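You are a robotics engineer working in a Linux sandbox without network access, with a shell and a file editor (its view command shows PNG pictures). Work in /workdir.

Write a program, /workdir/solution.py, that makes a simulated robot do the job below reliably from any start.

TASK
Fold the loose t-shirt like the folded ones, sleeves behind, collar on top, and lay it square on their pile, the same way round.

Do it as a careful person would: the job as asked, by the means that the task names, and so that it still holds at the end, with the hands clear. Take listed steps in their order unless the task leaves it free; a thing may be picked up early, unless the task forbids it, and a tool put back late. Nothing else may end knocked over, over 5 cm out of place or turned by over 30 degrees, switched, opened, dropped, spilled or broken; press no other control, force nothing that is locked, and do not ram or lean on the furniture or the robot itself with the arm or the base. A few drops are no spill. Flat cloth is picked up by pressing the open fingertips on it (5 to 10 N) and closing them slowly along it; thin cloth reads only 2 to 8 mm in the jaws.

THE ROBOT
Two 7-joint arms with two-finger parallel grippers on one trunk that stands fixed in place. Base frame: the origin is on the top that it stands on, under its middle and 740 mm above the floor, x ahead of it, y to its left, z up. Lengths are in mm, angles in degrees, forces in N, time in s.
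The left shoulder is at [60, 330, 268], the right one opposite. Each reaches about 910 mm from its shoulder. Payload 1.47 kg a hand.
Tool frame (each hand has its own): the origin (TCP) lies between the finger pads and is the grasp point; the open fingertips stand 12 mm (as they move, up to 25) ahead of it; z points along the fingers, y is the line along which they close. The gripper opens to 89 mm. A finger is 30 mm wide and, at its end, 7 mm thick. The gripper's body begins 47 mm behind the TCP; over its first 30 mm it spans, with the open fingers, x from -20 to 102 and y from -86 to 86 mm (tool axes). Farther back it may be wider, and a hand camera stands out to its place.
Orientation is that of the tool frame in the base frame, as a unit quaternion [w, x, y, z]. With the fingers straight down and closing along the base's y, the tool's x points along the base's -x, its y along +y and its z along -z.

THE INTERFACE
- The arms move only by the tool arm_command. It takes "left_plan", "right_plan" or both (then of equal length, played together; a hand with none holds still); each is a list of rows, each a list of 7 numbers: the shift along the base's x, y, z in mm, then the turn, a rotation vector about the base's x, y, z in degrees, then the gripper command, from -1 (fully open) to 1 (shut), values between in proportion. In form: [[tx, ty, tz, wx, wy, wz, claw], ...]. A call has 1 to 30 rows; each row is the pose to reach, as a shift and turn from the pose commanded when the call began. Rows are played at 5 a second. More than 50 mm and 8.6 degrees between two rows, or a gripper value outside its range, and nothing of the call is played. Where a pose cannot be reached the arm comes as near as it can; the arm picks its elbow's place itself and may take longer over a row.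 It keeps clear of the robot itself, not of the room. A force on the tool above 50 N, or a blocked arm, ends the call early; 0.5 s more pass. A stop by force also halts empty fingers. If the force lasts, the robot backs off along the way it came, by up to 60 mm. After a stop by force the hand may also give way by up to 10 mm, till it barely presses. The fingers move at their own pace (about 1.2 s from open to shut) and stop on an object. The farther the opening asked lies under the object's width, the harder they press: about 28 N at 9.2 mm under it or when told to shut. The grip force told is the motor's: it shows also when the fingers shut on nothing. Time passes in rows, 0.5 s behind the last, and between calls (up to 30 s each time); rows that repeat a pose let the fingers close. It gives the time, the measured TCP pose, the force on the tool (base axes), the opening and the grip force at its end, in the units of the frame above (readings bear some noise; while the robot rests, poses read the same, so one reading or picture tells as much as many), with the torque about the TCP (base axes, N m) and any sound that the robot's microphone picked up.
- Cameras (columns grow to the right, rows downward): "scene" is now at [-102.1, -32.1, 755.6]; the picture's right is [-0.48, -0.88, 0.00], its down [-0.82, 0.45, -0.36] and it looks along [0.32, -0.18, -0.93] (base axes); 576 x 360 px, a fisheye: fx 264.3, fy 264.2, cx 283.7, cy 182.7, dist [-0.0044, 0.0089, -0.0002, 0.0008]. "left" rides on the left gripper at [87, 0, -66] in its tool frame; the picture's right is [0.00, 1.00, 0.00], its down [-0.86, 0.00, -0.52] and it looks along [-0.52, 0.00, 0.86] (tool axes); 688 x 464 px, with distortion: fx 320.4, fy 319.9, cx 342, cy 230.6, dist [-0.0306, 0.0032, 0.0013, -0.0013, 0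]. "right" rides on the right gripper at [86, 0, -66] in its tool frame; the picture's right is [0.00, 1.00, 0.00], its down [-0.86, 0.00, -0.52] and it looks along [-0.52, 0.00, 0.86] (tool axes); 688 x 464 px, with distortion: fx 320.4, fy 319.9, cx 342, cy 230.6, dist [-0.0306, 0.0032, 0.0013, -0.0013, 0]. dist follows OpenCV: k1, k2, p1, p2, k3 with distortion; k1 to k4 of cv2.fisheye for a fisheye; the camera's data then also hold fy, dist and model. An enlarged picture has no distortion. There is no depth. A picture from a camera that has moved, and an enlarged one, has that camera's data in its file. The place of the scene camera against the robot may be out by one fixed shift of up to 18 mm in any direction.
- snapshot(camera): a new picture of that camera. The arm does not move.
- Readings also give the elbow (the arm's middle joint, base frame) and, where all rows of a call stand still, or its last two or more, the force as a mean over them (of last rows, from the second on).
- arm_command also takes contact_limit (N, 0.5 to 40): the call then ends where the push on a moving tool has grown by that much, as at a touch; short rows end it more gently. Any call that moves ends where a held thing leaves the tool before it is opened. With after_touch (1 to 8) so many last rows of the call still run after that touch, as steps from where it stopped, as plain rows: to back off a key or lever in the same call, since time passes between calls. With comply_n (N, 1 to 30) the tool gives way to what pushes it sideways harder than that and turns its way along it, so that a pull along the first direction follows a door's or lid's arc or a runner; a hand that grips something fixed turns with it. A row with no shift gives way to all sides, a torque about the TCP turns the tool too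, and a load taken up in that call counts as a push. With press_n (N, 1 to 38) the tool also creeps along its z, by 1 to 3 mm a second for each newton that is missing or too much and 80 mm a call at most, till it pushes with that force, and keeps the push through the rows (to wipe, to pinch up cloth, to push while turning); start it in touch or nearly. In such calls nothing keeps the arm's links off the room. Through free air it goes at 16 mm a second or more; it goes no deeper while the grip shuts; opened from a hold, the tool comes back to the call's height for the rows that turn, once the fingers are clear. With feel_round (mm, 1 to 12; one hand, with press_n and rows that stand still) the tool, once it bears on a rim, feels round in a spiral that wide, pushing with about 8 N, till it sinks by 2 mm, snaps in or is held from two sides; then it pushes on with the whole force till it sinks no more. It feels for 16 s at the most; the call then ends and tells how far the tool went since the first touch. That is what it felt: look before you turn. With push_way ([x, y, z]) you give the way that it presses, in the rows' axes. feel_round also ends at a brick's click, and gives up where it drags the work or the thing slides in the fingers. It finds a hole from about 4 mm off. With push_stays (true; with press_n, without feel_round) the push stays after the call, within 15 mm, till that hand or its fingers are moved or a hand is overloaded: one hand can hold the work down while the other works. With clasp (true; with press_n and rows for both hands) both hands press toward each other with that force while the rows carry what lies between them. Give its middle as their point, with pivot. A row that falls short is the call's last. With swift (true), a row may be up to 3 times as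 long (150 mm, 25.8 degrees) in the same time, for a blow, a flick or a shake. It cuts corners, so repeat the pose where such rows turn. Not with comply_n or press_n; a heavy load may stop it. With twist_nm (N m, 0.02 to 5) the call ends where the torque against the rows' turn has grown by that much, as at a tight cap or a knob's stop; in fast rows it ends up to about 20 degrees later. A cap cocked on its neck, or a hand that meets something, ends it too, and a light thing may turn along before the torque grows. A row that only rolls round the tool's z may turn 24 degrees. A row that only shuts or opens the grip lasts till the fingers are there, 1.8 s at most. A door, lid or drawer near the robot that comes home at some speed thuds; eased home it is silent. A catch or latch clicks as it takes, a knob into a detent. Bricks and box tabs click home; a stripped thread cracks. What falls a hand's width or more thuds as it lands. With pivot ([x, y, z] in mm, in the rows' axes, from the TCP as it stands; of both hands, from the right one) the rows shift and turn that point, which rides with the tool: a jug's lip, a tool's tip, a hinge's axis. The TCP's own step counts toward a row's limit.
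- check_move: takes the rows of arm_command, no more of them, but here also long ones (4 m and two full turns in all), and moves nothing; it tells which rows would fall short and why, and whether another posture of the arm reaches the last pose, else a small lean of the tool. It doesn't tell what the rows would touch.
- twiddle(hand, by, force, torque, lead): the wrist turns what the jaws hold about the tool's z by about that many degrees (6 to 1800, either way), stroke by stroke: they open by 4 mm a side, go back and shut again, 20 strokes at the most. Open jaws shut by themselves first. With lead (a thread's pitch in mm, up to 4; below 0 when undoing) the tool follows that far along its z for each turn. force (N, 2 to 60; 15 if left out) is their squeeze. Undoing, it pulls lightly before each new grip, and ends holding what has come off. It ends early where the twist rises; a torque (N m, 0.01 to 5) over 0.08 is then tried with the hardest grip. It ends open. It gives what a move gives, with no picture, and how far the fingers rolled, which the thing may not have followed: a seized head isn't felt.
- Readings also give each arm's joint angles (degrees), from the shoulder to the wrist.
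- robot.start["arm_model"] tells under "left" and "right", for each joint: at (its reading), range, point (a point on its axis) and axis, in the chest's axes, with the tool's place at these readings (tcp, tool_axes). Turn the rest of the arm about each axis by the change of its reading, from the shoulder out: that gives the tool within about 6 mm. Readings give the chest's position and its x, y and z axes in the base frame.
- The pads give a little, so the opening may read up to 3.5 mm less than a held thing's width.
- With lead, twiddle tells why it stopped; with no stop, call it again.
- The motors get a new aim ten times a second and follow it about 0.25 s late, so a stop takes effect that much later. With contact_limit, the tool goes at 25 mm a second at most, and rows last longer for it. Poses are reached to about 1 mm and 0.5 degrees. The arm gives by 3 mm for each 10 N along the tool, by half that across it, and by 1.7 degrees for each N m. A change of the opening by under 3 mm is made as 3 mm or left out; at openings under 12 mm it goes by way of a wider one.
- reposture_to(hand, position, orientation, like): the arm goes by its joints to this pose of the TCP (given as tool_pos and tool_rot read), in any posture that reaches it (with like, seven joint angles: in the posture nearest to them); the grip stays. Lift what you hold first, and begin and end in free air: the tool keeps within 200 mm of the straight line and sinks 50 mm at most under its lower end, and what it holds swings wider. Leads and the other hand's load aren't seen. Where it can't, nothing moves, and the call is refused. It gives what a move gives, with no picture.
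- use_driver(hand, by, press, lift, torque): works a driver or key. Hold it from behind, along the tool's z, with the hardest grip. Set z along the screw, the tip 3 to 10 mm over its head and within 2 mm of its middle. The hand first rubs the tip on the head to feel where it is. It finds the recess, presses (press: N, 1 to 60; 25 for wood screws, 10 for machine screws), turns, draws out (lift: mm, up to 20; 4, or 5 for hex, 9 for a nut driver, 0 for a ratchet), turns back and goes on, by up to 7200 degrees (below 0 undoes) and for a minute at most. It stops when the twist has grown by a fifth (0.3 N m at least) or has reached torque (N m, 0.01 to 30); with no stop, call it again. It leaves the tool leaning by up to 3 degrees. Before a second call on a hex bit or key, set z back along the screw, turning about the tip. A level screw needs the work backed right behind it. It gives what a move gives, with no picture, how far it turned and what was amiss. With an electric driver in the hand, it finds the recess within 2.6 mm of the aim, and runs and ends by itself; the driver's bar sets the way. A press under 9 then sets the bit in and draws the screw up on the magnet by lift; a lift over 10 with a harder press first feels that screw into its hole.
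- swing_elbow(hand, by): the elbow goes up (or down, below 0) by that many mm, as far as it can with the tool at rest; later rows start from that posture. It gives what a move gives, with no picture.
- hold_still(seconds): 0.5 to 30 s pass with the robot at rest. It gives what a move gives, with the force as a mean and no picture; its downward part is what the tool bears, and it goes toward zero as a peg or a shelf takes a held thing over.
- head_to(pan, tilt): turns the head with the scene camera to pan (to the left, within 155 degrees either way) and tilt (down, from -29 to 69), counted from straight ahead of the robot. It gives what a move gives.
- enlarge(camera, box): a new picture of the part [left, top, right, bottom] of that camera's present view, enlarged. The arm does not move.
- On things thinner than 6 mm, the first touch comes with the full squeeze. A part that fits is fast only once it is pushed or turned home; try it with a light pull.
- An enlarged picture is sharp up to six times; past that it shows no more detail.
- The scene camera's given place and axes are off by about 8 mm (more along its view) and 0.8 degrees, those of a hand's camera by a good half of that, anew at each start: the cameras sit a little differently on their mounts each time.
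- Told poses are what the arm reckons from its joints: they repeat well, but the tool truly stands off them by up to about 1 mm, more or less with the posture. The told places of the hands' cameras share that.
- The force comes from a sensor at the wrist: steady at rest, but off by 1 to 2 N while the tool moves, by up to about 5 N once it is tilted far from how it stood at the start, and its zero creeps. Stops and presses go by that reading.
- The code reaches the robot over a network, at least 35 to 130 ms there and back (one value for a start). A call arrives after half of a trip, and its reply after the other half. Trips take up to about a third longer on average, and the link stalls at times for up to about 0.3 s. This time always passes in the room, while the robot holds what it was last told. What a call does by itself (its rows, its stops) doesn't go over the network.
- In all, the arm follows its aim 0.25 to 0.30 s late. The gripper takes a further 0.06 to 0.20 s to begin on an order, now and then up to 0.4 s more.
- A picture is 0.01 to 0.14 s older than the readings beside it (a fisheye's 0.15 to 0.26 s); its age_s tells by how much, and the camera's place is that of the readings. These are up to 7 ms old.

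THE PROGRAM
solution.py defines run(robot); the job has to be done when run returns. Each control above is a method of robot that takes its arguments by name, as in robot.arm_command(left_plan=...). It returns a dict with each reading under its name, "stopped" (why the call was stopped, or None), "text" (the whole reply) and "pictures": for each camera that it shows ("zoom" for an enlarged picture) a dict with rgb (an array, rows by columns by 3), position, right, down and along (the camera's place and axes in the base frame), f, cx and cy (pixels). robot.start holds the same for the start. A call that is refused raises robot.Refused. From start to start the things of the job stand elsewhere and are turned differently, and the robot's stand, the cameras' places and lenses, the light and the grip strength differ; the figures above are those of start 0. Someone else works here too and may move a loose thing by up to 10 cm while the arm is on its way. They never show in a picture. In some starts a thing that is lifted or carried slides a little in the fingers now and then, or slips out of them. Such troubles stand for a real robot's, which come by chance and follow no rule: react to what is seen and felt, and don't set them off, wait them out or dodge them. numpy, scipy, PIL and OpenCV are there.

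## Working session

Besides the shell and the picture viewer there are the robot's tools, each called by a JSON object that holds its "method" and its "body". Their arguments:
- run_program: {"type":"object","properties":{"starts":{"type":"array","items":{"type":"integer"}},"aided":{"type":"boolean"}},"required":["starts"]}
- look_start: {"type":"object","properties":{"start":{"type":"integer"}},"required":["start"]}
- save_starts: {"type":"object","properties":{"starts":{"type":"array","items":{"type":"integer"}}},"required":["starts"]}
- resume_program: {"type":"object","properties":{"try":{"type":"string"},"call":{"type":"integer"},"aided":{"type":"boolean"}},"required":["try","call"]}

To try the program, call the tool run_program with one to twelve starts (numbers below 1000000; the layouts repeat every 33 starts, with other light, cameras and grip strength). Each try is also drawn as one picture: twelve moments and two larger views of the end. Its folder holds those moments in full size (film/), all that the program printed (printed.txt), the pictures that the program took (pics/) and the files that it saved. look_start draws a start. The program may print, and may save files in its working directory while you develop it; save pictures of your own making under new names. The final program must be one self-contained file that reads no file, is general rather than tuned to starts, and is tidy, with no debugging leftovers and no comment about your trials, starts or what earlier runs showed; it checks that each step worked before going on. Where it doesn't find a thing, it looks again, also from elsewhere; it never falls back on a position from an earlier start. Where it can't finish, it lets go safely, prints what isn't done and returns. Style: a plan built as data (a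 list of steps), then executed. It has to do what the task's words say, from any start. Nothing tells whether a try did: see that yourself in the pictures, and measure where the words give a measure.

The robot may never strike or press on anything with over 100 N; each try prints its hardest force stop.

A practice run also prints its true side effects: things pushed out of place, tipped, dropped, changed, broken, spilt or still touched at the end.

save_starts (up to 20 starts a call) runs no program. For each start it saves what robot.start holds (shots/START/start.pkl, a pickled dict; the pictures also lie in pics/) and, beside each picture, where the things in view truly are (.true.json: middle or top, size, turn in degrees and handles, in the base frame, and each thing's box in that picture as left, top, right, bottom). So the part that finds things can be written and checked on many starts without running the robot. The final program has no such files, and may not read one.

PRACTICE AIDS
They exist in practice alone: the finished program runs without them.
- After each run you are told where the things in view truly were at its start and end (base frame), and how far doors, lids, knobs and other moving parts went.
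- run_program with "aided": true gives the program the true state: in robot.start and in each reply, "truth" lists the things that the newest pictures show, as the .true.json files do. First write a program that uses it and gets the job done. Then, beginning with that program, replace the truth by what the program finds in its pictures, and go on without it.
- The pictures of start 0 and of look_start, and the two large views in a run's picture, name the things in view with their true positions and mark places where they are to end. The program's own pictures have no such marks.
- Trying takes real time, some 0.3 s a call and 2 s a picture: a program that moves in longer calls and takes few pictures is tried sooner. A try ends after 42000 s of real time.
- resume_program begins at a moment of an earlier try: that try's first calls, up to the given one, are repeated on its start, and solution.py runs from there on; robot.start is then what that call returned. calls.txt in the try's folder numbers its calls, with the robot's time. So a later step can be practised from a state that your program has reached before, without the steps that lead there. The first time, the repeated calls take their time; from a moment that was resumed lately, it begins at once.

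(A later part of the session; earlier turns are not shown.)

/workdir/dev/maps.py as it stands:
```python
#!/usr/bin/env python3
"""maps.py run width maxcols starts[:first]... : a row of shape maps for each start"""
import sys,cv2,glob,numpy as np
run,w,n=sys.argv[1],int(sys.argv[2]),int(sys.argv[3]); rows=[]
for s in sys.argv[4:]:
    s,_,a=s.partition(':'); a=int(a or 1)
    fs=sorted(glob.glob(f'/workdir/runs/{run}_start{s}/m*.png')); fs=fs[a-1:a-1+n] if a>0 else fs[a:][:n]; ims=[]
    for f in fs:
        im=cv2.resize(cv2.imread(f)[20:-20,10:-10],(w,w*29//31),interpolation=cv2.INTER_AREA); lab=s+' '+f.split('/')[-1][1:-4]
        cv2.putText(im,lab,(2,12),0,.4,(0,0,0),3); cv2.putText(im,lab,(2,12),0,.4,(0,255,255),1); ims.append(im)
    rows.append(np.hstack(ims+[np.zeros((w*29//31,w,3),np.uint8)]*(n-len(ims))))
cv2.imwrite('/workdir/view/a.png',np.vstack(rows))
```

View /workdir/view/a.png

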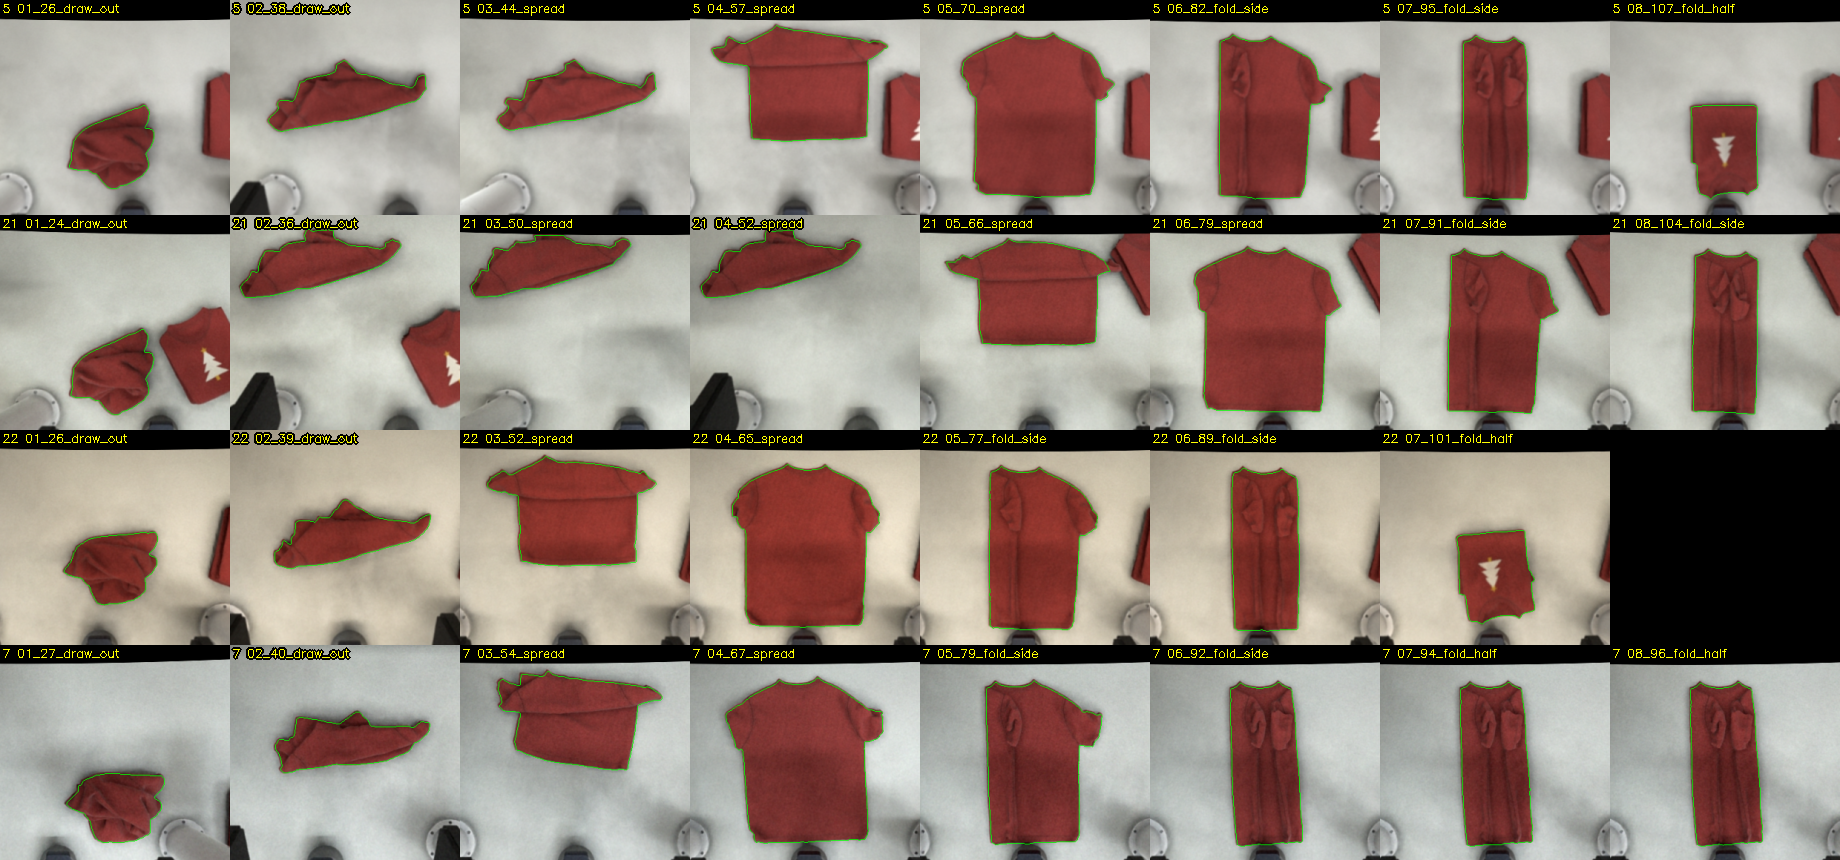

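```bash
cd /workdir/dev; python3 maps.py 017 230 8 17 24 6:7 6:15 0 4; f(){ sed -n "/^  #$2 /,/^  #$3 /p" ../runs/017_start$1/log.txt | sed -E 's/ q\[[^]]*\]//g' | grep -v STATE| cut -c1-200; }; f 17 26 52; echo; f 5 39 48
```

```text
  #26 arm_ r1 t48.8 r[135,-66,156] F[-0.6,0.1,0.3] g45.2 
  #27 arm_ r22 t50.4 r[136,-66,30] F[-0.6,-0.1,0.8] g45.2 
  #28 arm_ r17 t51.1 r[136,-66,29] F[-0.9,-0.3,3.2] g45.6 
  #29 arm_ r22 t51.9 r[136,-66,28] F[-0.8,0.5,6.4] g45.6 
  #30 arm_ r67 t54.5 r[137,-64,30] F[0.1,0.8,9.1] g4.8 
  #31 arm_ r177 t61.2 r[370,-124,310] F[-0.3,-0.3,-0.3] g4.3 
  #32 arm_ r96 t66.0 r[370,-425,171] F[-0.1,0.0,0.0] g31.6 
 plan shape look cost 0.6 l:pc0.0,swnan,k[317, -90, 446, 0, 19, 0]
  #33 repo r2 t68.7 l[310,-88,470] F[0.1,-0.3,0.2] g88.8 
  #34 repo r1 t69.9 r[340,-420,325] F[-0.5,0.1,-0.2] g31.6 
 SHAPE m2 #35 mid[ 331.8 -211.4] area45656 upFalse wholeTrue ([[420, -222, 10], [308, -111, 1], [298, -1, 8], [357, -411, 8]], [392.0, -214.0, 13.0], 0.31, 48.0)
STEP make room to fold #35 t69.9 real460
 plan clear_site slide_pile cost 0.5 l:pc0.0,swnan,k[278, 103, 172, 71, 6, 19]
  #36 repo r2 t73.3 l[276,94,196] F[0.2,-0.4,0.3] g88.8 
  #37 arm_ r7 t78.8 l[330,255,196] F[0.2,0.3,0.4] g88.8 
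 plan look_at_pile look cost 1.2 l:pc1.0,swnan,k[353, 332, 326, 69, 7, 18]
  #38 repo r1 t80.1 l[350,324,350] F[0.1,-0.5,0.1] g88.8 
 PILE F(369.0,375.0,161.9) err [ 1.8 -0.7] 0.9
STEP spread the shirt out face down #39 t80.1 real471
 plan shape look cost 0.3 l:pc0.0,swnan,k[246, 0, 446, 0, 19, 0]
  #40 repo r2 t82.4 l[239,2,470] F[0.3,-0.2,0.3] g88.8 
 SHAPE m3 #41 mid[ 333.9 -214. ] area45680 upFalse wholeTrue ([[420, -222, 10], [308, -111, 1], [298, -1, 8], [357, -411, 8]], [392.0, -214.0, 13.0], 0.31, 48.0)
 plan _run_code spread cost 1.4 l:pc0.0,swnan,k[286, -16, 130, -12, 0, 0] r:pc0.0,swnan,k[402, -223, 130, 78, 0, 0]
  #42 repo r2 t85.4 l[286,-17,156] F[0.0,0.2,-0.1] g88.8 
  #43 repo r2 t87.5 r[402,-223,156] F[-0.5,0.2,-0.2] g31.6 
  #44 arm_ r1 t89.1 l[286,-17,156] F[-0.3,0.4,-0.1] g45.2 r[402,-223,156] F[-0.6,0.2,-0.1] g44.4 
  #45 arm_ r17 t90.7 l[286,-17,27] F[0.1,0.8,3.2] g45.2 r[403,-222,30] F[-2.2,-0.9,10.1] g45.2 
  #46 arm_ r207 t96.2 l[288,-18,28] F[0.7,-1.5,3.5] g5.2 r[404,-222,30] F[-2.6,1.0,11.4] g4.1 
  #47 arm_ r210 t102.8 l[265,135,61] F[0.5,-11.1,0.1] g3.2 r[264,-135,59] F[-0.6,11.6,0.1] g3.6 
  #48 arm_ r78 t106.6 l[127,140,168] F[0.9,0.7,-0.2] g32.3 r[127,-140,168] F[-0.8,0.4,0.6] g31.6 
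 plan shape look cost 0.7 l:pc0.0,swnan,k[246, 0, 446, 0, 19, 0]
  #49 repo r1 t108.3 r[340,-420,325] F[-0.5,0.1,0.0] g31.6 
  #50 repo r2 t110.4 l[238,0,470] F[0.1,-0.4,0.1] g32.3 
  #51 arm_ r1 t112.0 l[238,0,470] F[0.0,-0.3,0.2] g88.8 
 SHAPE m4 #52 mid[192.6 -79.2] area61036 upFalse wholeTrue ([[117, -150, 22], [353, 10, 7], [143, 49, 3], [290, -221, 14]], [111.0, -138.0, 15.0], 0.42, 49.0)
 plan _run_code spread cost 8.8 l:pc3.0,swnan,k[98, 47, 130, 45, -11, -11] r:pc3.0,swnan,k[108, -180, 130, 135, 11, -11]
  #53 repo r3 t116.2 l[104,51,154] F[0.5,0.6,-0.4] g88.8 
  #54 repo r2 t119.0 r[104,-175,154] F[0.0,0.3,-0.5] g31.6 
  #55 arm_ r1 t120.3 l[104,51,154] F[0.4,0.7,-0.4] g44.8 r[104,-175,154] F[0.1,0.4,-0.7] g44.4 
  #56 arm_ r39 t122.7 l[103,51,29] F[0.8,0.6,1.5] g44.8 r[105,-174,31] F[2.2,0.4,7.6] g45.2 
  #57 arm_ r24 t123.5 l[103,51,28] F[1.0,1.3,4.3] g45.2 
  #58 arm_ r116 t126.7 l[104,49,30] F[1.8,0.1,8.3] g4.8 r[105,-172,32] F[0.7,2.7,11.8] g4.3 
  #59 arm_ r184 t133.2 l[301,138,63] F[0.2,-5.6,-0.5] g4.8 r[302,-139,62] F[0.3,5.9,-0.2] g4.1 
  #60 arm_ r74 t137.0 l[126,140,168] F[0.0,1.5,-0.4] g31.6 r[127,-140,168] F[-0.7,0.3,0.2] g32.1 
 plan shape look cost 0.9 l:pc0.0,swnan,k[246, 0, 446, 0, 19, 0]
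  #61 repo r2 t139.4 r[340,-420,325] F[-0.4,0.3,-0.4] g32.1 
  #62 repo r2 t141.6 l[237,0,469] F[-0.3,0.0,0.1] g31.6 DQ6 
  #63 arm_ r2 t143.1 l[237,0,469] F[-0.2,0.0,0.1] g88.8 
 SHAPE m5 #64 mid[249.2 -16.4] area105844 upTrue wholeTrue ([[464, -67, 8], [363, 169, 11], [139, 139, 1], [281, -181, 23]], [116.0, -103.0, 11.0], 0.7, 35.0)
 plan _run_code spread cost 1.2 l:pc0.0,swnan,k[354, 154, 130, -21, 0, 0] r:pc0.0,swnan,k[452, -71, 130, 69, 0, 0]
  #65 repo r2 t145.6 l[354,154,156] F[0.1,0.2,-0.3] g88.8 
  #66 repo r2 t148.2 r[452,-72,156] F[-0.5,-0.3,-0.3] g32.1 
  #67 arm_ r1 t150.4 l[354,153,156] F[0.3,0.5,-0.2] g44.4 r[452,-71,156] F[-0.6,-0.1,-0.3] g45.2 
  #68 arm_ r11 t152.0 l[354,154,26] F[0.2,0.9,2.1] g44.4 r[453,-70,27] F[-1.0,-0.8,4.1] g45.6 
  #69 arm_ r13 t152.8 l[354,154,25] F[-0.2,0.8,4.5] g44.8 
  #70 arm_ r86 t158.3 l[354,152,27] F[0.1,-1.7,6.7] g4.3 r[452,-70,28] F[-1.7,1.0,6.0] g2.4 
  #71 arm_ r87 t164.9 l[226,139,53] F[0.6,-1.4,-0.3] g4.3 r[226,-140,52] F[-0.2,2.1,0.3] g2.4 
  #72 arm_ r29 t168.5 l[127,140,169] F[0.2,0.6,-0.2] g32.1 r[128,-141,168] F[-0.5,0.2,0.3] g31.6 
 plan shape look cost 0.7 l:pc0.0,swnan,k[246, 0, 446, 0, 19, 0]
  #73 repo r1 t170.2 r[340,-420,325] F[-0.4,-0.1,-0.4] g31.6 
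  #74 repo r1 t172.4 l[237,0,470] F[0.1,0.0,-0.1] g32.1 DQ7 
  #75 arm_ r1 t174.2 l[238,0,470] F[0.1,0.3,-0.2] g88.3 
 SHAPE m6 #76 mid[278.1   3. ] area129924 upFalse wholeTrue ([[125, -142, 16], [125, 148, 19], [396, 227, 10], [345, -178, 30]], [463.0, -19.0, 2.0], 0.85, 30.0)
STEP fold the left side in #76 t174.2 real1684
 plan _run_code fold_side cost 0.9 l:pc0.0,swnan,k[431, 152, 130, -4, 0, 0] r:pc0.0,swnan,k[130, 147, 130, -4, 0, 0]
  #77 repo r2 t176.4 l[430,152,155] F[0.0,0.3,0.0] g88.3 
  #78 repo r2 t179.4 r[131,147,155] F[-0.4,-0.1,-0.2] g31.6 
  #79 arm_ r2 t181.8 l[430,152,155] F[0.1,0.5,-0.2] g45.2 r[129,148,155] F[-0.5,0.2,-0.2] g44.4 
  #80 arm_ r8 t183.4 l[430,152,26] F[-0.1,0.2,1.5] g45.6 r[130,148,28] F[-0.5,-0.6,5.2] g44.8 
  #81 arm_ r10 t184.2 l[430,152,26] F[-0.6,0.8,4.5] g45.6 
  #82 arm_ r87 t189.7 l[431,151,27] F[-0.1,-1.0,6.4] g3.6 r[130,148,29] F[-0.2,-1.2,6.0] g3.6 
  #83 arm_ r124 t198.7 l[422,29,168] F[0.1,0.8,-0.2] g31.6 r[124,57,168] F[-0.3,0.3,-0.4] g32.1 
 plan shape look cost 0.8 l:pc0.0,swnan,k[246, 0, 446, 0, 19, 0]
  #84 repo r2 t200.9 r[340,-421,326] F[-0.4,0.0,-0.1] g32.1 
  #85 repo r2 t202.8 l[238,-1,470] F[-0.1,0.2,0.3] g31.6 
  #86 arm_ r1 t204.4 l[238,-1,470] F[0.2,-0.1,0.1] g88.8 
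 SHAPE m7 #87 mid[269.  -27.7] area97488 upFalse wholeTrue ([[116, -123, 17], [97, 40, 17], [402, 95, 9], [333, -171, 30]], [457.0, -13.0, 2.0], 0.66, 47.0)
STEP fold the right side in #87 t204.4 real1924
 plan _run_code fold_side cost 0.8 l:pc0.0,swnan,k[112, -115, 130, -4, 0, 0] r:pc0.0,swnan,k[408, -187, 130, -4, 0, 0]
  #88 repo r2 t206.7 l[112,-115,156] F[0.2,0.2,0.2] g88.8 
  #89 repo r2 t208.5 r[408,-186,155] F[0.0,0.0,-0.1] g32.1 
  #90 arm_ r1 t209.9 l[112,-115,156] F[0.0,0.0,0.1] g45.2 r[408,-186,156] F[-0.2,0.0,-0.1] g44.8 
  #91 arm_ r10 t211.5 l[112,-116,28] F[0.4,0.9,5.1] g45.6 r[408,-187,26] F[-0.1,-0.4,2.2] g45.2 
  #92 arm_ r10 t212.2 r[408,-186,26] F[-0.7,-0.2,4.1] g45.2 
  #93 arm_ r35 t214.2 l[112,-117,29] F[0.4,2.3,8.2] g5.2 r[409,-186,27] F[-0.1,1.4,5.1] g0.8 
PRINT Setback while trying to fold the right side in: the fingers caught no cloth.
  #94 arm_ r17 t215.0 l[112,-117,29] F[0.4,2.4,8.5] g5.2 
  #95 arm_ r42 t218.1 l[112,-115,197] F[0.0,0.3,0.2] g45.2 r[408,-187,198] F[-0.1,-0.4,0.2] g44.8 
STEP fold the right side in #95 t218.1 real2043
 plan shape look cost 0.5 l:pc0.0,swnan,k[246, 0, 446, 0, 19, 0]
  #96 repo r1 t219.8 l[238,1,470] F[0.1,-0.3,0.1] g45.2 
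  #97 repo r1 t221.6 r[340,-420,325] F[0.0,-0.1,-0.4] g44.8 
  #98 arm_ r1 t223.0 l[238,0,470] F[0.1,-0.2,0.1] g88.8 
 SHAPE m8 #99 mid[267.8 -41. ] area96676 upFalse wholeTrue ([[113, -123, 26], [95, 21, 17], [399, 80, 9], [344, -164, 30]], [454.0, -28.0, 2.0], 0.63, 47.0)
 plan _run_code fold_side cost 0.6 l:pc0.0,swnan,k[111, -126, 130, -4, 0, 0] r:pc0.0,swnan,k[408, -187, 130, -4, 0, 0]
  #100 repo r2 t225.1 r[408,-187,155] F[0.0,-0.2,-0.3] g44.8 
  #101 repo r2 t226.9 l[111,-127,155] F[0.3,0.7,0.2] g88.8 DQ7 
  #102 arm_ r1 t228.5 l[111,-127,155] F[0.3,0.4,0.1] g45.2 r[408,-187,155] F[0.0,-0.3,-0.4] g44.8 
  #103 arm_ r9 t230.1 l[111,-127,28] F[-0.3,1.4,5.2] g46.1 r[408,-187,26] F[-0.2,-0.3,1.0] g45.2 
  #104 arm_ r11 t230.8 r[408,-187,26] F[-1.2,-0.3,4.5] g45.2 
  #105 arm_ r36 t232.6 l[112,-128,29] F[0.4,1.3,6.9] g5.2 r[410,-186,26] F[-0.1,1.3,5.0] g0.0 
PRINT Setback while trying to fold the right side in: the fingers caught no cloth.
  #106 arm_ r18 t233.4 l[112,-128,29] F[0.3,1.3,6.9] g5.2 
  #107 arm_ r47 t236.7 l[110,-126,197] F[0.1,0.6,-0.6] g45.2 r[407,-187,197] F[-0.2,-0.4,-0.2] g45.2 
STEP fold the right side in #107 t236.7 real2173
 plan shape look cost 0.5 l:pc0.0,swnan,k[246, 0, 446, 0, 19, 0]
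  #108 repo r1 t238.2 l[237,0,470] F[0.2,0.2,0.0] g45.2 
  #109 repo r2 t239.9 r[340,-420,325] F[-0.3,-0.4,0.0] g45.2 
  #110 arm_ r1 t241.4 l[237,0,470] F[0.0,0.2,-0.3] g88.8 
 SHAPE m9 #111 mid[267.3 -52.4] area96268 upFalse wholeTrue ([[114, -133, 26], [95, 11, 17], [400, 66, 9], [342, -177, 31]], [455.0, -41.0, 2.0], 0.63, 47.0)
 plan _run_code fold_side cost 0.6 l:pc0.0,swnan,k[111, -137, 130, -4, 0, 0] r:pc0.0,swnan,k[408, -187, 130, -4, 0, 0]
  #112 repo r1 t243.6 r[408,-187,155] F[-0.1,-0.3,-0.1] g45.2 
  #113 repo r1 t245.3 l[111,-137,155] F[0.2,0.4,0.0] g88.8 DQ7 
  #114 arm_ r1 t246.9 l[111,-137,155] F[0.1,0.5,0.0] g44.8 r[408,-187,155] F[-0.1,-0.5,-0.3] g45.2 
  #115 arm_ r8 t248.5 l[111,-138,28] F[0.4,0.3,5.1] g45.2 r[408,-187,26] F[0.2,-0.3,1.0] g45.2 
  #116 arm_ r9 t249.3 r[408,-186,26] F[-0.8,-0.4,4.1] g45.2 
  #117 arm_ r25 t251.1 l[111,-139,29] F[0.1,1.7,7.8] g4.1 r[409,-185,27] F[-0.1,1.0,5.9] g3.2 
  #118 arm_ r63 t255.6 l[116,-56,168] F[0.1,0.5,0.0] g31.6 r[416,-63,169] F[-0.1,-0.3,-0.2] g31.6 
 plan shape look cost 0.7 l:pc0.0,swnan,k[246, 0, 446, 0, 19, 0]
  #119 repo r5 t257.5 r[340,-420,325] F[0.0,-0.4,-0.5] g31.6 
  #120 repo r1 t259.1 l[238,0,470] F[-0.1,-0.2,-0.2] g31.6 
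  #121 arm_ r1 t260.7 l[238,0,470] F[-0.1,0.0,0.0] g88.8 
 SHAPE m10 #122 mid[264.4 -19.2] area64776 upFalse wholeTrue ([[93, -26, 12], [94, 2, 17], [398, 59, 9], [347, -53, 39]], [452.0, -50.0, 2.0], 0.44, 47.0)
STEP fold the shoulders to the hem #122 t260.7 real2295
 plan _run_code fold_half cost 2.4 l:pc0.7,swnan,k[442, 30, 131, 83, 0, -4] r:pc0.7,swnan,k[424, -125, 131, -97, 0, 4]
  #123 repo r2 t263.3 l[442,32,156] F[-0.1,0.1,0.4] g88.8 DQ7 
  #124 repo r2 t266.2 r[423,-126,155] F[-0.2,-0.6,-0.2] g31.6 
  #125 arm_ r1 t267.6 l[442,32,156] F[0.0,0.4,0.1] g50.0 r[424,-126,156] F[0.0,-0.5,-0.1] g49.6 
  #126 arm_ r9 t269.2 l[443,31,28] F[0.3,0.5,2.9] g50.0 r[424,-127,27] F[-0.2,-0.5,0.1] g49.6 
  #127 arm_ r11 t270.0 l[443,31,27] F[0.1,0.5,4.0] g50.0 r[424,-127,26] F[-0.4,-0.7,2.0] g50.0 
  #128 arm_ r11 t270.8 r[424,-127,25] F[-0.8,-1.3,4.8] g50.0 
  #129 arm_ r97 t276.4 l[443,30,29] F[-0.7,-0.1,7.0] g4.8 r[425,-126,26] F[-0.7,-1.0,6.7] g3.6 
  #130 arm_ r122 t283.3 l[227,60,177] F[0.4,0.1,0.1] g32.1 r[208,-106,177] F[-0.1,-0.4,-0.2] g32.3 
 plan shape look cost 1.1 l:pc0.0,swnan,k[246, 0, 446, 0, 19, 0]
  #131 repo r3 t286.5 r[340,-420,326] F[-0.1,-0.2,-0.2] g32.3 
  #132 repo r2 t288.7 l[238,0,470] F[-0.1,0.2,-0.1] g32.1 
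  #133 arm_ r1 t290.2 l[238,0,470] F[-0.1,-0.1,0.1] g88.8 
 SHAPE m11 #134 mid[282.8 -23.8] area35960 upTrue wholeTrue ([[248, -37, 10], [249, -1, 10], [271, 72, 3], [323, -119, 12]], [185.0, -18.0, 10.0], 0.25, 50.0)
STEP lay the shirt on the pile #134 t290.2 real2556
 plan look_at_pile look cost 1.3 l:pc1.0,swnan,k[349, 326, 326, 68, 7, 18]
  #135 repo r2 t292.6 l[347,317,350] F[0.2,0.1,0.2] g88.8 
 PILE F(368.7,374.7,161.8) err [ 2.3 -0.4] 0.8
 plan _run_code stack cost 6.9 l:pc0.4,swnan,k[374, 41, 135, 84, 0, -4] r:pc1.8,swnan,k[359, -111, 135, 264, 2, 15]
  #137 repo r3 t297.3 l[374,43,159] F[0.1,0.3,0.2] g88.8 
  #138 repo r3 t300.6 r[358,-117,159] F[-0.5,-1.2,0.0] g32.3 
  #139 arm_ r1 t302.0 l[374,43,161] F[0.2,0.2,-0.1] g56.0 r[358,-117,159] F[-0.5,-1.0,-0.1] g56.4 
  #140 arm_ r17 t303.7 l[375,43,32] F[-0.3,0.0,1.3] g56.0 r[359,-117,34] F[-0.7,-0.7,1.3] g56.4 
  #141 arm_ r14 t304.5 l[374,43,30] F[-0.1,-0.2,3.7] g56.0 r[359,-117,32] F[-1.0,-0.7,3.1] g56.4 
  #142 arm_ r13 t305.3 l[374,42,29] F[-0.5,0.7,4.3] g56.4 r[358,-117,31] F[-0.9,-1.5,4.5] g56.4 
  #143 arm_ r51 t307.5 l[376,41,32] F[-0.8,0.2,9.2] g8.4 r[359,-116,32] F[-2.6,-0.7,10.5] g7.6 
  #144 arm_ r145 t314.8 l[493,394,322] F[-0.2,0.0,-0.4] g7.1 r[444,237,322] F[-0.5,-0.7,-0.7] g6.9 
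  #145 arm_ r168 t322.8 l[492,418,108] F[0.2,0.4,-0.1] g31.6 r[442,262,107] F[-0.5,-1.3,-0.3] g31.6 
  #146 arm_ r1 t323.9 l[499,416,218] F[0.5,0.3,-0.1] g31.6 r[448,259,216] F[-0.4,-1.2,-1.0] g31.6 
 plan look_at_pile look cost 2.2 l:pc1.0,swnan,k[349, 325, 326, 68, 7, 18]
  #147 repo r3 t327.3 r[340,-420,325] F[0.2,-0.4,-0.5] g31.6 
  #148 repo r1 t328.8 l[345,318,350] F[0.2,-0.1,0.4] g31.6 
  #149 arm_ r1 t330.4 l[346,318,349] F[0.2,0.0,0.2] g88.8 
STEP put the pile back #150 t330.4 real2983
 plan restore_pile slide_pile cost 0.4 l:pc0.0,swnan,k[407, 493, 172, 72, -6, -19]
  #151 repo r2 t332.9 l[411,501,195] F[0.6,0.3,0.1] g88.8 
  #152 arm_ r58 t338.6 l[359,346,195] F[0.6,0.7,0.0] g88.8 
STEP take the hands away #152 t338.6 real3044
 plan withdraw park cost 0.4 
  #153 repo r2 t340.9 l[340,420,325] F[-0.2,0.3,-0.3] g88.8 
PRINT The shirt is folded and lies on the pile.
END t340.9 real3045 {'tee': {'name': 'embroidered red t-shirt', 'centre': [353.0, 219.0, 57.0], 'corners': [[278.0, 336.0, 50.0], [226.0, 165.0, 54.0], [413.0, 108.0, 59.0], [463.0, 283.0, 48.0]], 'to

  #39 repo r3 t93.5 l[292,142,155] F[0.3,0.3,-0.1] g31.6 
  #40 arm_ r1 t95.2 l[292,142,156] F[0.1,0.2,-0.1] g44.9 r[414,-45,155] F[0.2,0.0,0.2] g45.2 
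  #41 arm_ r30 t96.8 l[295,142,30] F[2.7,0.9,10.3] g46.1 r[416,-45,27] F[-0.5,-0.4,3.2] g45.6 
  #42 arm_ r265 t102.5 l[296,140,32] F[3.9,-0.8,14.7] g6.5 r[416,-43,28] F[-1.0,2.5,6.1] g4.1 
  #43 arm_ r180 t109.3 l[528,175,66] F[0.0,0.1,-0.2] g2.7 r[503,-104,66] F[0.1,0.1,0.2] g4.1 
  #44 arm_ r80 t112.4 l[542,174,168] F[0.3,0.0,-0.4] g32.5 r[518,-106,168] F[0.7,0.2,0.2] g32.0 
 plan shape look cost 0.9 r:pc0.0,swnan,k[307, 49, 446, 0, 19, 0]
  #45 repo r6 t114.9 l[340,420,325] F[0.3,0.2,-0.4] g32.5 
  #46 repo r1 t116.6 r[299,49,470] F[0.2,0.0,-0.1] g32.0 
  #47 arm_ r2 t118.2 r[299,49,470] F[0.2,0.0,0.2] g88.7 
 SHAPE m3 #48 mid[421.9  28.7] area54152 upFalse wholeTrue ([[547, 175, 22], [312, 76, 15], [564, -120, 19], [342, 135, 1]], [355.0, -86.0, 4.0], 0.38, 46.0)
 plan _run_code spread cost 8.5 l:pc0.0,sw60,k[557, 176, 130, -213, 0, 0] r:pc0.0,swnan,k[326, 141, 130, 57, 0, 0]
  #49 repo r4 t123.6 l[557,176,156] F[0.2,0.2,-0.2] g32.5 
  #50 repo r3 t126.2 r[326,142,155] F[0.2,-0.3,-0.1] g88.7 
  #51 arm_ r1 t127.8 l[557,176,156] F[0.1,0.1,-0.3] g45.2 r[326,142,155] F[0.3,-0.3,0.0] g45.2 
  #52 arm_ r19 t129.4 l[558,175,28] F[-1.1,0.5,4.5] g45.6 r[326,142,28] F[0.0,-1.1,4.6] g45.6 
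  #53 arm_ r70 t131.9 l[558,174,29] F[-0.8,-1.3,6.1] g4.4 r[327,142,29] F[1.7,-0.8,6.1] g4.4 
  #54 arm_ r76 t134.8 l[327,190,450] F[0.1,-0.4,-0.5] g4.4 r[302,-85,449] F[0.3,0.8,-0.2] g4.1 
  #55 repo r22 t135.8 l[326,190,450] F[0.2,-0.8,-0.6] g4.4 
  #56 arm_ r31 t137.5 l[130,208,457] F[0.1,-0.6,-0.5] g4.4 r[105,-68,458] F[0.1,0.5,-0.3] g4.1 
  #57 arm_ r17 t138.3 l[134,208,417] F[-0.4,-0.8,-0.5] g4.4 r[110,-69,417] F[-0.1,-0.1,-0.1] g4.1 
< truncated lines 189-661 >
...: row 1 steps farther than a row can; nothing moved.
  #459 arm_ r9 t999.8 l[463,274,25] F[-0.2,1.5,7.4] g2.7 r[431,-185,25] F[-1.3,-0.5,8.7] g2.7 
  #460 arm_ r21 t1002.7 l[462,273,198] F[0.3,0.1,0.2] g45.2 r[430,-186,197] F[0.4,0.0,-0.7] g44.4 
STEP spread the shirt out face down #460 t1002.7 real6271
 plan shape look cost 0.8 r:pc0.0,swnan,k[307, 49, 446, 0, 19, 0]
  #461 repo r2 t1004.9 l[340,420,325] F[0.4,0.4,0.1] g45.2 
  #462 repo r1 t1006.9 r[298,48,470] F[0.5,0.1,-0.3] g44.4 
  #463 arm_ r1 t1008.6 r[298,48,470] F[0.5,-0.1,-0.3] g88.7 
 SHAPE m35 #464 mid[441.6  30.7] area46040 upFalse wholeTrue ([[461, 226, 2], [449, 225, 1], [370, -53, 1], [443, -64, 4]], [421.0, -186.0, 27.0], 0.32, 49.0)
 plan _run_code spread cost 0.8 l:pc0.0,swnan,k[463, 273, 132, 266, 0, 0] r:pc0.0,swnan,k[431, -186, 132, 266, 0, 0]
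  #465 repo r2 t1012.2 r[431,-186,158] F[0.3,0.0,-0.4] g88.7 
  #466 repo r2 t1014.4 l[463,273,158] F[0.2,0.5,0.2] g45.2 
  #467 arm_ r1 t1016.8 l[463,273,158] F[0.3,0.4,0.0] g45.2 r[431,-187,158] F[0.4,-0.1,-0.2] g44.9 
  #468 arm_ r5 t1018.5 l[463,273,28] F[0.4,0.4,0.1] g45.2 r[432,-186,28] F[0.4,-0.2,-0.5] g44.9 
  #469 arm_ r3 t1019.4 l[464,273,26] F[0.3,0.5,0.2] g45.2 r[431,-186,26] F[0.4,-0.1,-0.3] g44.9 
  #470 arm_ r2 t1020.2 l[464,273,24] F[0.3,0.4,0.0] g45.2 r[431,-186,24] F[-0.1,-0.2,0.1] g44.9 
  #471 arm_ r1 t1021.0 l[464,273,23] F[-1.2,1.5,5.0] g45.2 r[432,-186,24] F[-0.8,-0.7,4.1] g45.2 
  #472 arm_ r16 t1023.1 l[464,273,25] F[-1.0,1.1,7.6] g3.2 r[432,-186,25] F[-1.3,-0.5,8.2] g2.7 
  #473 arm_command REFUSED row 1 steps farther than a row can; nothing moved
PRINT Setback while trying to spread the shirt out face down: row 1 steps farther than a row can; nothing moved.
  #474 arm_ r10 t1024.0 l[464,273,25] F[-0.8,1.1,7.4] g3.2 r[432,-186,25] F[-1.4,-0.4,8.3] g2.7 
  #475 arm_ r18 t1026.9 l[462,273,198] F[0.1,0.3,0.0] g44.9 r[431,-186,197] F[0.5,-0.2,-0.1] g44.4 
STEP spread the shirt out face down #475 t1026.9 real6339
 plan shape look cost 0.8 r:pc0.0,swnan,k[307, 49, 446, 0, 19, 0]
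  #476 repo r1 t1029.1 l[340,421,325] F[0.3,0.2,0.1] g44.9 
  #477 repo r1 t1031.0 r[299,49,470] F[0.6,-0.1,0.3] g44.4 
  #478 arm_ r1 t1032.7 r[298,49,470] F[0.6,0.0,-0.1] g88.4 
 SHAPE m36 #479 mid[441.6  30.9] area46064 upFalse wholeTrue ([[461, 227, 2], [449, 225, 1], [370, -53, 1], [443, -64, 4]], [422.0, -186.0, 27.0], 0.32, 49.0)
 plan _run_code spread cost 0.8 l:pc0.0,swnan,k[465, 273, 132, 266, 0, 0] r:pc0.0,swnan,k[432, -187, 132, 266, 0, 0]
  #480 repo r2 t1035.4 r[432,-188,157] F[0.4,-0.4,-0.2] g88.4 
  #481 repo r1 t1037.6 l[466,273,158] F[0.5,0.5,0.1] g44.4 
  #482 arm_ r1 t1039.0 l[465,273,158] F[0.2,0.6,0.0] g44.9 r[432,-187,158] F[0.5,-0.3,-0.3] g44.9 
  #483 arm_ r5 t1040.7 l[465,273,28] F[0.1,0.3,0.1] g44.4 r[432,-187,28] F[0.2,-0.1,-0.2] g44.9 
  #484 arm_ r3 t1041.5 l[465,273,25] F[0.3,0.3,0.1] g44.4 r[432,-187,25] F[0.4,0.0,-0.2] g44.9 
  #485 arm_ r3 t1042.3 l[465,273,24] F[0.3,0.4,0.5] g44.9 r[432,-187,24] F[0.0,-0.3,0.6] g44.9 
  #486 arm_ r1 t1043.2 l[466,273,23] F[-1.0,1.2,5.0] g45.2 r[432,-187,24] F[-0.5,-0.7,2.4] g44.9 
  #487 arm_ r20 t1045.9 l[466,273,25] F[-0.6,0.8,7.1] g3.2 r[434,-186,25] F[0.2,-0.6,6.2] g2.7 
  #488 arm_ r60 t1053.5 l[469,271,135] F[0.3,0.2,-0.1] g32.5 r[429,-189,135] F[0.5,-0.1,-0.3] g31.6 
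  #489 arm_ r2 t1054.3 l[469,271,180] F[0.3,0.5,-0.1] g32.5 r[429,-189,180] F[0.5,-0.4,-0.5] g31.6 
 plan shape look cost 0.8 r:pc0.0,swnan,k[307, 49, 446, 0, 19, 0]
  #490 repo r1 t1056.5 l[340,421,325] F[0.4,0.3,-0.2] g32.5 
  #491 repo r1 t1058.4 r[298,48,470] F[0.7,-0.3,-0.7] g31.6 
  #492 arm_ r1 t1060.1 r[299,49,470] F[0.5,0.0,-0.2] g88.7 
 SHAPE m37 #493 mid[440.1  30.3] area46324 upFalse wholeTrue ([[467, 224, 2], [453, 225, 1], [370, -52, 1], [441, -66, 6]], [414.0, -189.0, 31.0], 0.32, 51.0)
 plan _run_code spread cost 0.8 l:pc0.0,swnan,k[467, 270, 132, 265, 0, 0] r:pc0.0,swnan,k[427, -193, 132, 265, 0, 0]
  #494 repo r2 t1062.8 r[427,-194,158] F[0.5,-0.3,-0.3] g88.7 
  #495 repo r1 t1065.0 l[466,270,158] F[0.1,0.2,0.1] g32.5 
  #496 arm_ r1 t1066.4 l[466,270,158] F[0.0,0.4,-0.1] g45.2 r[427,-193,158] F[0.6,-0.3,-0.2] g45.2 
  #497 arm_ r6 t1068.0 l[466,270,27] F[0.2,0.3,0.0] g45.2 r[426,-193,27] F[0.4,-0.4,-0.3] g45.2 
  #498 arm_ r3 t1068.9 l[467,270,26] F[0.2,0.1,0.1] g45.2 r[426,-193,26] F[0.2,-0.2,-0.2] g45.2 
  #499 arm_ r3 t1069.7 l[467,270,24] F[0.2,0.3,0.2] g45.2 r[426,-193,24] F[0.3,-0.3,-0.3] g45.2 
  #500 arm_ r2 t1070.6 l[467,270,23] F[-0.8,1.1,3.9] g45.6 r[427,-193,23] F[-1.3,-1.2,4.4] g45.2 
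  #501 arm_ r12 t1072.4 l[467,271,25] F[-1.2,1.8,6.9] g3.2 r[427,-192,24] F[-1.0,-0.8,8.2] g2.4 
  #502 arm_command REFUSED row 1 steps farther than a row can; nothing moved
PRINT Setback while trying to spread the shirt out face down: row 1 steps farther than a row can; nothing moved.
  #503 arm_ r7 t1073.4 l[467,271,25] F[-1.2,1.7,7.0] g3.2 r[427,-192,24] F[-1.1,-0.7,8.2] g2.4 
  #504 arm_ r16 t1076.2 l[466,270,198] F[0.5,0.3,-0.3] g44.9 r[427,-192,197] F[0.4,-0.4,-0.6] g45.2 
STEP spread the shirt out face down #504 t1076.2 real6501
 plan shape look cost 0.8 r:pc0.0,swnan,k[307, 49, 446, 0, 19, 0]
  #505 repo r2 t1078.6 l[340,420,325] F[0.3,0.4,-0.1] g44.9 
  #506 repo r2 t1080.7 r[298,48,470] F[0.3,0.0,-0.2] g45.2 
  #507 arm_ r1 t1082.1 r[298,48,470] F[0.4,0.0,-0.1] g88.7 
 SHAPE m38 #508 mid[440.4  30.6] area46152 upFalse wholeTrue ([[467, 224, 2], [453, 225, 1], [370, -52, 1], [441, -66, 6]], [418.0, -191.0, 28.0], 0.32, 52.0)
 plan _run_code spread cost 0.8 l:pc0.0,swnan,k[469, 268, 132, 265, 0, 0] r:pc0.0,swnan,k[430, -191, 132, 265, 0, 0]
  #509 repo r2 t1085.1 r[430,-192,157] F[0.3,-0.6,-0.1] g88.7 
  #510 repo r2 t1087.2 l[470,268,158] F[-0.1,0.6,0.0] g44.9 
  #511 arm_ r1 t1088.9 l[469,268,158] F[0.1,0.4,-0.1] g44.9 r[430,-191,157] F[0.4,-0.5,-0.1] g44.9 
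  #512 arm_ r6 t1090.5 l[469,268,28] F[0.1,0.2,-0.1] g44.9 r[429,-191,28] F[0.5,-0.3,-0.2] g44.9 
  #513 arm_ r3 t1091.4 l[469,268,26] F[0.2,0.3,0.2] g44.9 r[430,-191,25] F[0.5,-0.4,-0.2] g44.9 
  #514 arm_ r3 t1092.2 l[469,267,23] F[0.2,0.2,0.1] g44.9 r[430,-191,24] F[-0.2,-0.4,1.4] g44.4 
  #515 arm_ r1 t1093.1 l[469,268,23] F[-0.4,0.8,2.5] g44.9 r[430,-191,24] F[-0.6,-0.3,2.4] g44.4 
  #516 arm_ r13 t1094.9 l[470,268,25] F[-0.1,1.8,6.8] g3.6 r[430,-191,24] F[-0.2,-0.8,5.9] g2.7 
  #517 arm_command REFUSED row 1 steps farther than a row can; nothing moved
PRINT Setback while trying to spread the shirt out face down: row 1 steps farther than a row can; nothing moved.
  #518 arm_ r7 t1095.9 l[470,268,25] F[-0.1,1.8,6.6] g3.6 r[430,-191,24] F[-0.3,-0.7,5.9] g2.7 
  #519 arm_ r18 t1098.7 l[468,268,197] F[0.3,0.2,0.0] g44.9 r[430,-191,197] F[0.6,-0.6,0.0] g45.2 
STEP spread the shirt out face down #519 t1098.7 real6562
 plan shape look cost 0.8 r:pc0.0,swnan,k[307, 49, 446, 0, 19, 0]
  #520 repo r2 t1101.0 l[340,420,325] F[0.2,0.2,-0.2] g44.9 
  #521 repo r1 t1103.0 r[298,49,470] F[0.4,-0.5,-0.1] g45.2 
  #522 arm_ r1 t1104.7 r[299,49,470] F[0.5,-0.3,-0.3] g88.7 
 SHAPE m39 #523 mid[441.   31.4] area46284 upFalse wholeTrue ([[467, 225, 2], [453, 225, 2], [370, -52, 1], [441, -66, 6]], [422.0, -192.0, 27.0], 0.32, 50.0)
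 plan _run_code spread cost 0.8 l:pc0.0,swnan,k[469, 270, 132, 266, 0, 0] r:pc0.0,swnan,k[433, -191, 132, 266, 0, 0]
  #524 repo r2 t1107.6 r[434,-191,157] F[0.2,-0.4,-0.3] g88.7 
  #525 repo r1 t1109.7 l[469,270,158] F[0.1,0.3,0.2] g44.9 
  #526 arm_ r1 t1111.2 l[469,271,158] F[-0.1,0.3,0.0] g44.9 r[434,-191,157] F[0.5,-0.3,-0.3] g44.9 
  #527 arm_ r5 t1112.8 l[469,270,27] F[0.0,0.3,0.1] g44.9 r[433,-191,28] F[0.1,-0.5,0.0] g44.9 
  #528 arm_ r3 t1113.7 l[469,270,26] F[-0.1,0.4,0.2] g44.9 r[433,-191,25] F[0.4,-0.6,-0.3] g44.9 
  #529 arm_ r3 t1114.5 l[469,270,24] F[0.0,0.3,0.0] g44.9 r[433,-192,24] F[-0.2,-0.5,0.5] g44.9 
  #530 arm_ r2 t1115.4 l[470,270,23] F[-1.1,1.3,4.3] g45.2 r[434,-192,24] F[-1.3,-0.9,4.6] g45.2 
  #531 arm_ r14 t1117.2 l[470,270,24] F[-1.8,1.1,8.0] g3.6 r[434,-191,25] F[-1.2,-0.6,8.3] g2.4 
  #532 arm_ r78 t1124.9 l[469,271,136] F[0.1,0.1,-0.2] g31.6 r[428,-190,136] F[0.3,-0.3,-0.5] g31.6 
  #533 arm_ r6 t1125.7 l[469,272,181] F[0.1,0.3,0.0] g31.6 r[428,-190,180] F[0.3,0.0,-0.2] g31.6 
 plan shape look cost 0.8 r:pc0.0,swnan,k[307, 49, 446, 0, 19, 0]
  #534 repo r2 t1127.9 l[340,420,325] F[0.1,0.4,0.1] g31.6 
  #535 repo r2 t1130.0 r[298,49,470] F[0.3,-0.2,-0.1] g31.6 
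  #536 arm_ r1 t1131.6 r[299,49,470] F[0.4,0.0,-0.2] g88.7 
 SHAPE m40 #537 mid[440.7  37. ] area46952 upFalse wholeTrue ([[476, 226, 3], [457, 229, 2], [368, -47, 1], [438, -64, 6]], [421.0, -191.0, 29.0], 0.33, 49.0)
 plan _run_code spread cost 0.8 l:pc0.0,swnan,k[459, 272, 132, 266, 0, 0] r:pc0.0,swnan,k[429, -189, 132, 266, 0, 0]
  #538 repo r2 t1134.3 r[430,-189,157] F[0.3,-0.2,-0.1] g88.7 
  #539 repo r1 t1136.5 l[460,272,157] F[0.6,0.2,-0.2] g31.6 
  #540 arm_ r1 t1137.9 l[460,272,158] F[0.1,0.1,-0.1] g44.4 r[429,-189,158] F[0.3,-0.3,-0.4] g44.9 
  #541 arm_ r15 t1139.5 l[459,272,27] F[0.0,0.4,-0.4] g44.4 r[429,-189,27] F[0.2,-0.5,0.0] g44.9 
  #542 arm_ r12 t1140.4 l[459,272,26] F[0.1,0.1,0.0] g44.4 r[429,-189,26] F[0.4,-0.3,-0.2] g44.9 
  #543 arm_ r14 t1141.3 l[459,272,24] F[0.0,0.3,0.1] g44.4 r[429,-189,24] F[0.4,-0.4,-0.2] g44.9 
  #544 arm_ r10 t1142.1 l[460,272,23] F[-1.7,1.2,4.8] g44.9 r[430,-189,24] F[-0.9,-0.8,3.9] g44.9 
  #545 arm_ r92 t1147.8 l[459,272,24] F[-1.8,-0.3,6.7] g4.1 r[430,-188,24] F[-0.9,-0.9,6.1] g2.4 
  #546 arm_command REFUSED row 1 steps farther than a row can; nothing moved
PRINT Setback while trying to spread the shirt out face down: row 1 steps farther than a row can; nothing moved.
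  #547 arm_ r9 t1148.7 l[459,272,24] F[-1.8,-0.3,6.7] g4.1 r[430,-188,24] F[-0.9,-0.9,6.0] g2.4 
  #548 arm_ r20 t1151.6 l[459,272,197] F[0.2,0.2,-0.1] g44.4 r[428,-189,198] F[0.4,-0.3,-0.2] g45.2 
STEP spread the shirt out face down #548 t1151.6 real6868
 plan shape look cost 0.8 r:pc0.0,swnan,k[307, 49, 446, 0, 19, 0]
  #549 repo r2 t1153.9 l[340,420,325] F[0.0,0.3,-0.3] g44.4 
  #550 repo r2 t1156.0 r[298,49,470] F[0.4,-0.3,-0.2] g45.2 
  #551 arm_ r1 t1157.5 r[298,49,469] F[0.5,-0.3,-0.1] g88.4 
 SHAPE m41 #552 mid[440.5  34. ] area45964 upFalse wholeTrue ([[475, 226, 3], [457, 229, 2], [368, -47, 1], [438, -64, 6]], [426.0, -191.0, 27.0], 0.32, 48.0)
 plan _run_code spread cost 0.8 l:pc0.0,swnan,k[459, 267, 132, 267, 0, 0] r:pc0.0,swnan,k[434, -188, 132, 267, 0, 0]
  #553 repo r2 t1160.4 r[433,-188,156] F[0.3,-0.3,-0.2] g88.4 
  #554 repo r1 t1162.5 l[459,266,158] F[0.0,-0.4,-0.1] g44.4 
  #555 arm_ r1 t1163.9 l[459,267,158] F[0.1,0.3,-0.1] g44.4 r[433,-188,157] F[0.3,-0.4,-0.2] g45.2 
  #556 arm_ r7 t1165.6 l[458,267,28] F[0.1,0.3,0.1] g44.4 r[434,-188,27] F[0.6,-0.1,-0.2] g45.2 
  #557 arm_ r4 t1166.4 l[458,267,26] F[0.0,0.2,0.0] g44.4 r[434,-188,25] F[0.4,-0.2,0.1] g45.2 
  #558 arm_ r4 t1167.3 l[458,267,24] F[0.0,0.3,0.1] g44.4 r[434,-188,23] F[0.4,-0.5,0.2] g45.2 
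  #559 arm_ r2 t1168.1 l[459,267,23] F[-1.5,1.4,4.9] g44.4 r[434,-188,23] F[-0.2,-1.1,2.4] g45.6 
  #560 arm_ r20 t1170.4 l[459,266,25] F[-1.1,0.8,7.4] g4.1 r[434,-188,24] F[-1.4,-0.7,6.7] g2.4 
  #561 arm_ r114 t1183.0 l[469,268,136] F[0.1,0.4,-0.3] g32.5 r[429,-186,135] F[-0.1,-0.2,-0.5] g32.5 
  #562 arm_ r2 t1183.8 l[469,268,180] F[-0.3,0.1,-0.1] g32.5 r[429,-186,180] F[0.5,-0.6,-0.3] g32.5 
 plan shape look cost 0.8 r:pc0.0,swnan,k[307, 49, 446, 0, 19, 0]
  #563 repo r1 t1186.0 l[340,420,326] F[0.2,0.2,-0.1] g32.5 
  #564 repo r1 t1187.9 r[298,50,470] F[0.4,-0.2,-0.2] g32.5 
  #565 arm_ r1 t1190.0 r[299,49,470] F[0.5,0.0,-0.1] g88.7 
 SHAPE m42 #566 mid[440.9  35.2] area46472 upFalse wholeTrue ([[478, 234, 4], [460, 233, 2], [370, -40, 1], [444, -61, 6]], [417.0, -189.0, 28.0], 0.33, 51.0)
 plan _run_code spread cost 0.8 l:pc0.0,swnan,k[464, 273, 132, 265, 0, 0] r:pc0.0,swnan,k[427, -187, 132, 265, 0, 0]
  #567 repo r2 t1192.8 r[427,-186,158] F[0.4,-0.1,-0.3] g88.7 
  #568 repo r2 t1194.9 l[464,273,158] F[0.1,0.5,0.1] g32.5 
  #569 arm_ r1 t1196.3 l[464,273,158] F[0.1,0.4,0.0] g45.2 r[427,-186,157] F[0.4,-0.1,-0.4] g44.9 
  #570 arm_ r6 t1198.0 l[465,273,28] F[0.1,0.2,0.0] g45.2 r[427,-186,27] F[0.3,-0.3,0.1] g44.9 
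  #571 arm_ r6 t1198.8 l[465,273,25] F[0.1,0.1,-0.1] g45.2 r[427,-186,26] F[0.2,-0.4,0.0] g44.9 
  #572 arm_ r6 t1199.7 l[465,273,24] F[0.1,0.2,0.1] g45.2 r[427,-186,25] F[0.4,-0.4,1.7] g44.9 
  #573 arm_ r7 t1200.5 l[465,273,23] F[-1.1,1.1,4.3] g45.6 
  #574 arm_ r15 t1202.4 l[465,273,24] F[-2.0,1.8,7.9] g4.1 r[428,-186,26] F[-0.2,0.0,4.1] g2.4 
  #575 arm_command REFUSED row 1 steps farther than a row can; nothing moved
PRINT Setback while trying to spread the shirt out face down: row 1 steps farther than a row can; nothing moved.
  #576 arm_ r8 t1203.3 l[465,273,24] F[-2.1,1.5,8.0] g4.1 r[428,-186,26] F[-0.2,-0.1,4.2] g2.4 
  #577 arm_ r15 t1206.2 l[464,273,198] F[-0.1,0.0,0.1] g44.9 r[427,-187,197] F[0.1,0.0,-0.5] g44.9 
STEP spread the shirt out face down #577 t1206.2 real7104
 plan shape look cost 0.8 r:pc0.0,swnan,k[307, 49, 446, 0, 19, 0]
  #578 repo r1 t1208.4 l[340,420,325] F[0.1,0.0,-0.1] g44.9 
  #579 repo r1 t1210.3 r[298,49,470] F[0.7,0.0,0.1] g44.9 
  #580 arm_ r1 t1212.0 r[298,49,470] F[0.5,-0.2,0.0] g88.7 
 SHAPE m43 #581 mid[441.7  36.4] area46236 upFalse wholeTrue ([[478, 234, 4], [460, 233, 2], [370, -40, 1], [445, -61, 6]], [422.0, -193.0, 12.0], 0.32, 50.0)
 plan _run_code spread cost 0.8 l:pc0.0,swnan,k[464, 277, 132, 266, 0, 0] r:pc0.0,swnan,k[430, -179, 132, 266, 0, 0]
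  #582 repo r2 t1214.8 r[430,-180,157] F[0.3,-0.6,0.1] g88.7 
  #583 repo r1 t1216.9 l[464,277,158] F[0.1,0.1,0.0] g44.9 
  #584 arm_ r1 t1218.6 l[464,277,158] F[-0.1,0.1,0.1] g44.9 r[430,-180,157] F[0.2,-0.3,-0.2] g44.9 
  #585 arm_ r4 t1220.2 l[464,276,27] F[0.0,0.2,0.1] g44.9 r[430,-179,27] F[0.4,-0.2,-0.2] g44.9 
  #586 arm_ r3 t1221.1 l[464,277,25] F[0.4,-0.5,-0.1] g44.9 r[430,-179,25] F[0.1,-0.5,0.0] g44.9 
  #587 arm_ r2 t1221.9 l[464,277,24] F[0.1,0.2,0.1] g44.9 r[430,-179,24] F[0.0,-0.7,1.9] g44.9 
  #588 arm_ r2 t1222.8 l[465,277,23] F[0.6,1.3,4.5] g44.9 
  #589 arm_ r1 t1223.6 r[430,-179,24] F[-0.3,-0.8,2.6] g44.9 
  #590 arm_ r18 t1226.3 l[464,276,25] F[0.3,-0.6,7.0] g3.6 r[430,-179,25] F[-0.9,-0.9,7.0] g2.7 
  #591 arm_command REFUSED row 1 steps farther than a row can; nothing moved
PRINT Setback while trying to spread the shirt out face down: row 1 steps farther than a row can; nothing moved.
  #592 arm_ r7 t1227.2 l[464,276,25] F[0.1,-0.4,7.0] g3.6 r[430,-179,25] F[-0.9,-1.0,7.0] g2.7 
  #593 arm_ r15 t1230.0 l[463,276,197] F[0.0,0.2,0.0] g45.2 r[430,-179,197] F[0.4,-0.4,-0.7] g45.2 
PRINT Not done: spread the shirt out face down; fold the left side in; fold the right side in; fold the shoulders to the hem; lay the shirt on the pile; put the pile back; take the hands away.
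END t1230.0 real7165 {'tee': {'name': 'embroidered red t-shirt', 'centre': [439.0, 30.0, 17.0], 'corners': [[422.0, -194.0, 15.0], [493.0, -129.0, 9.0], [464.0, 277.0, 41.0], [350.0, 173.0, 2.0]], 'to
```

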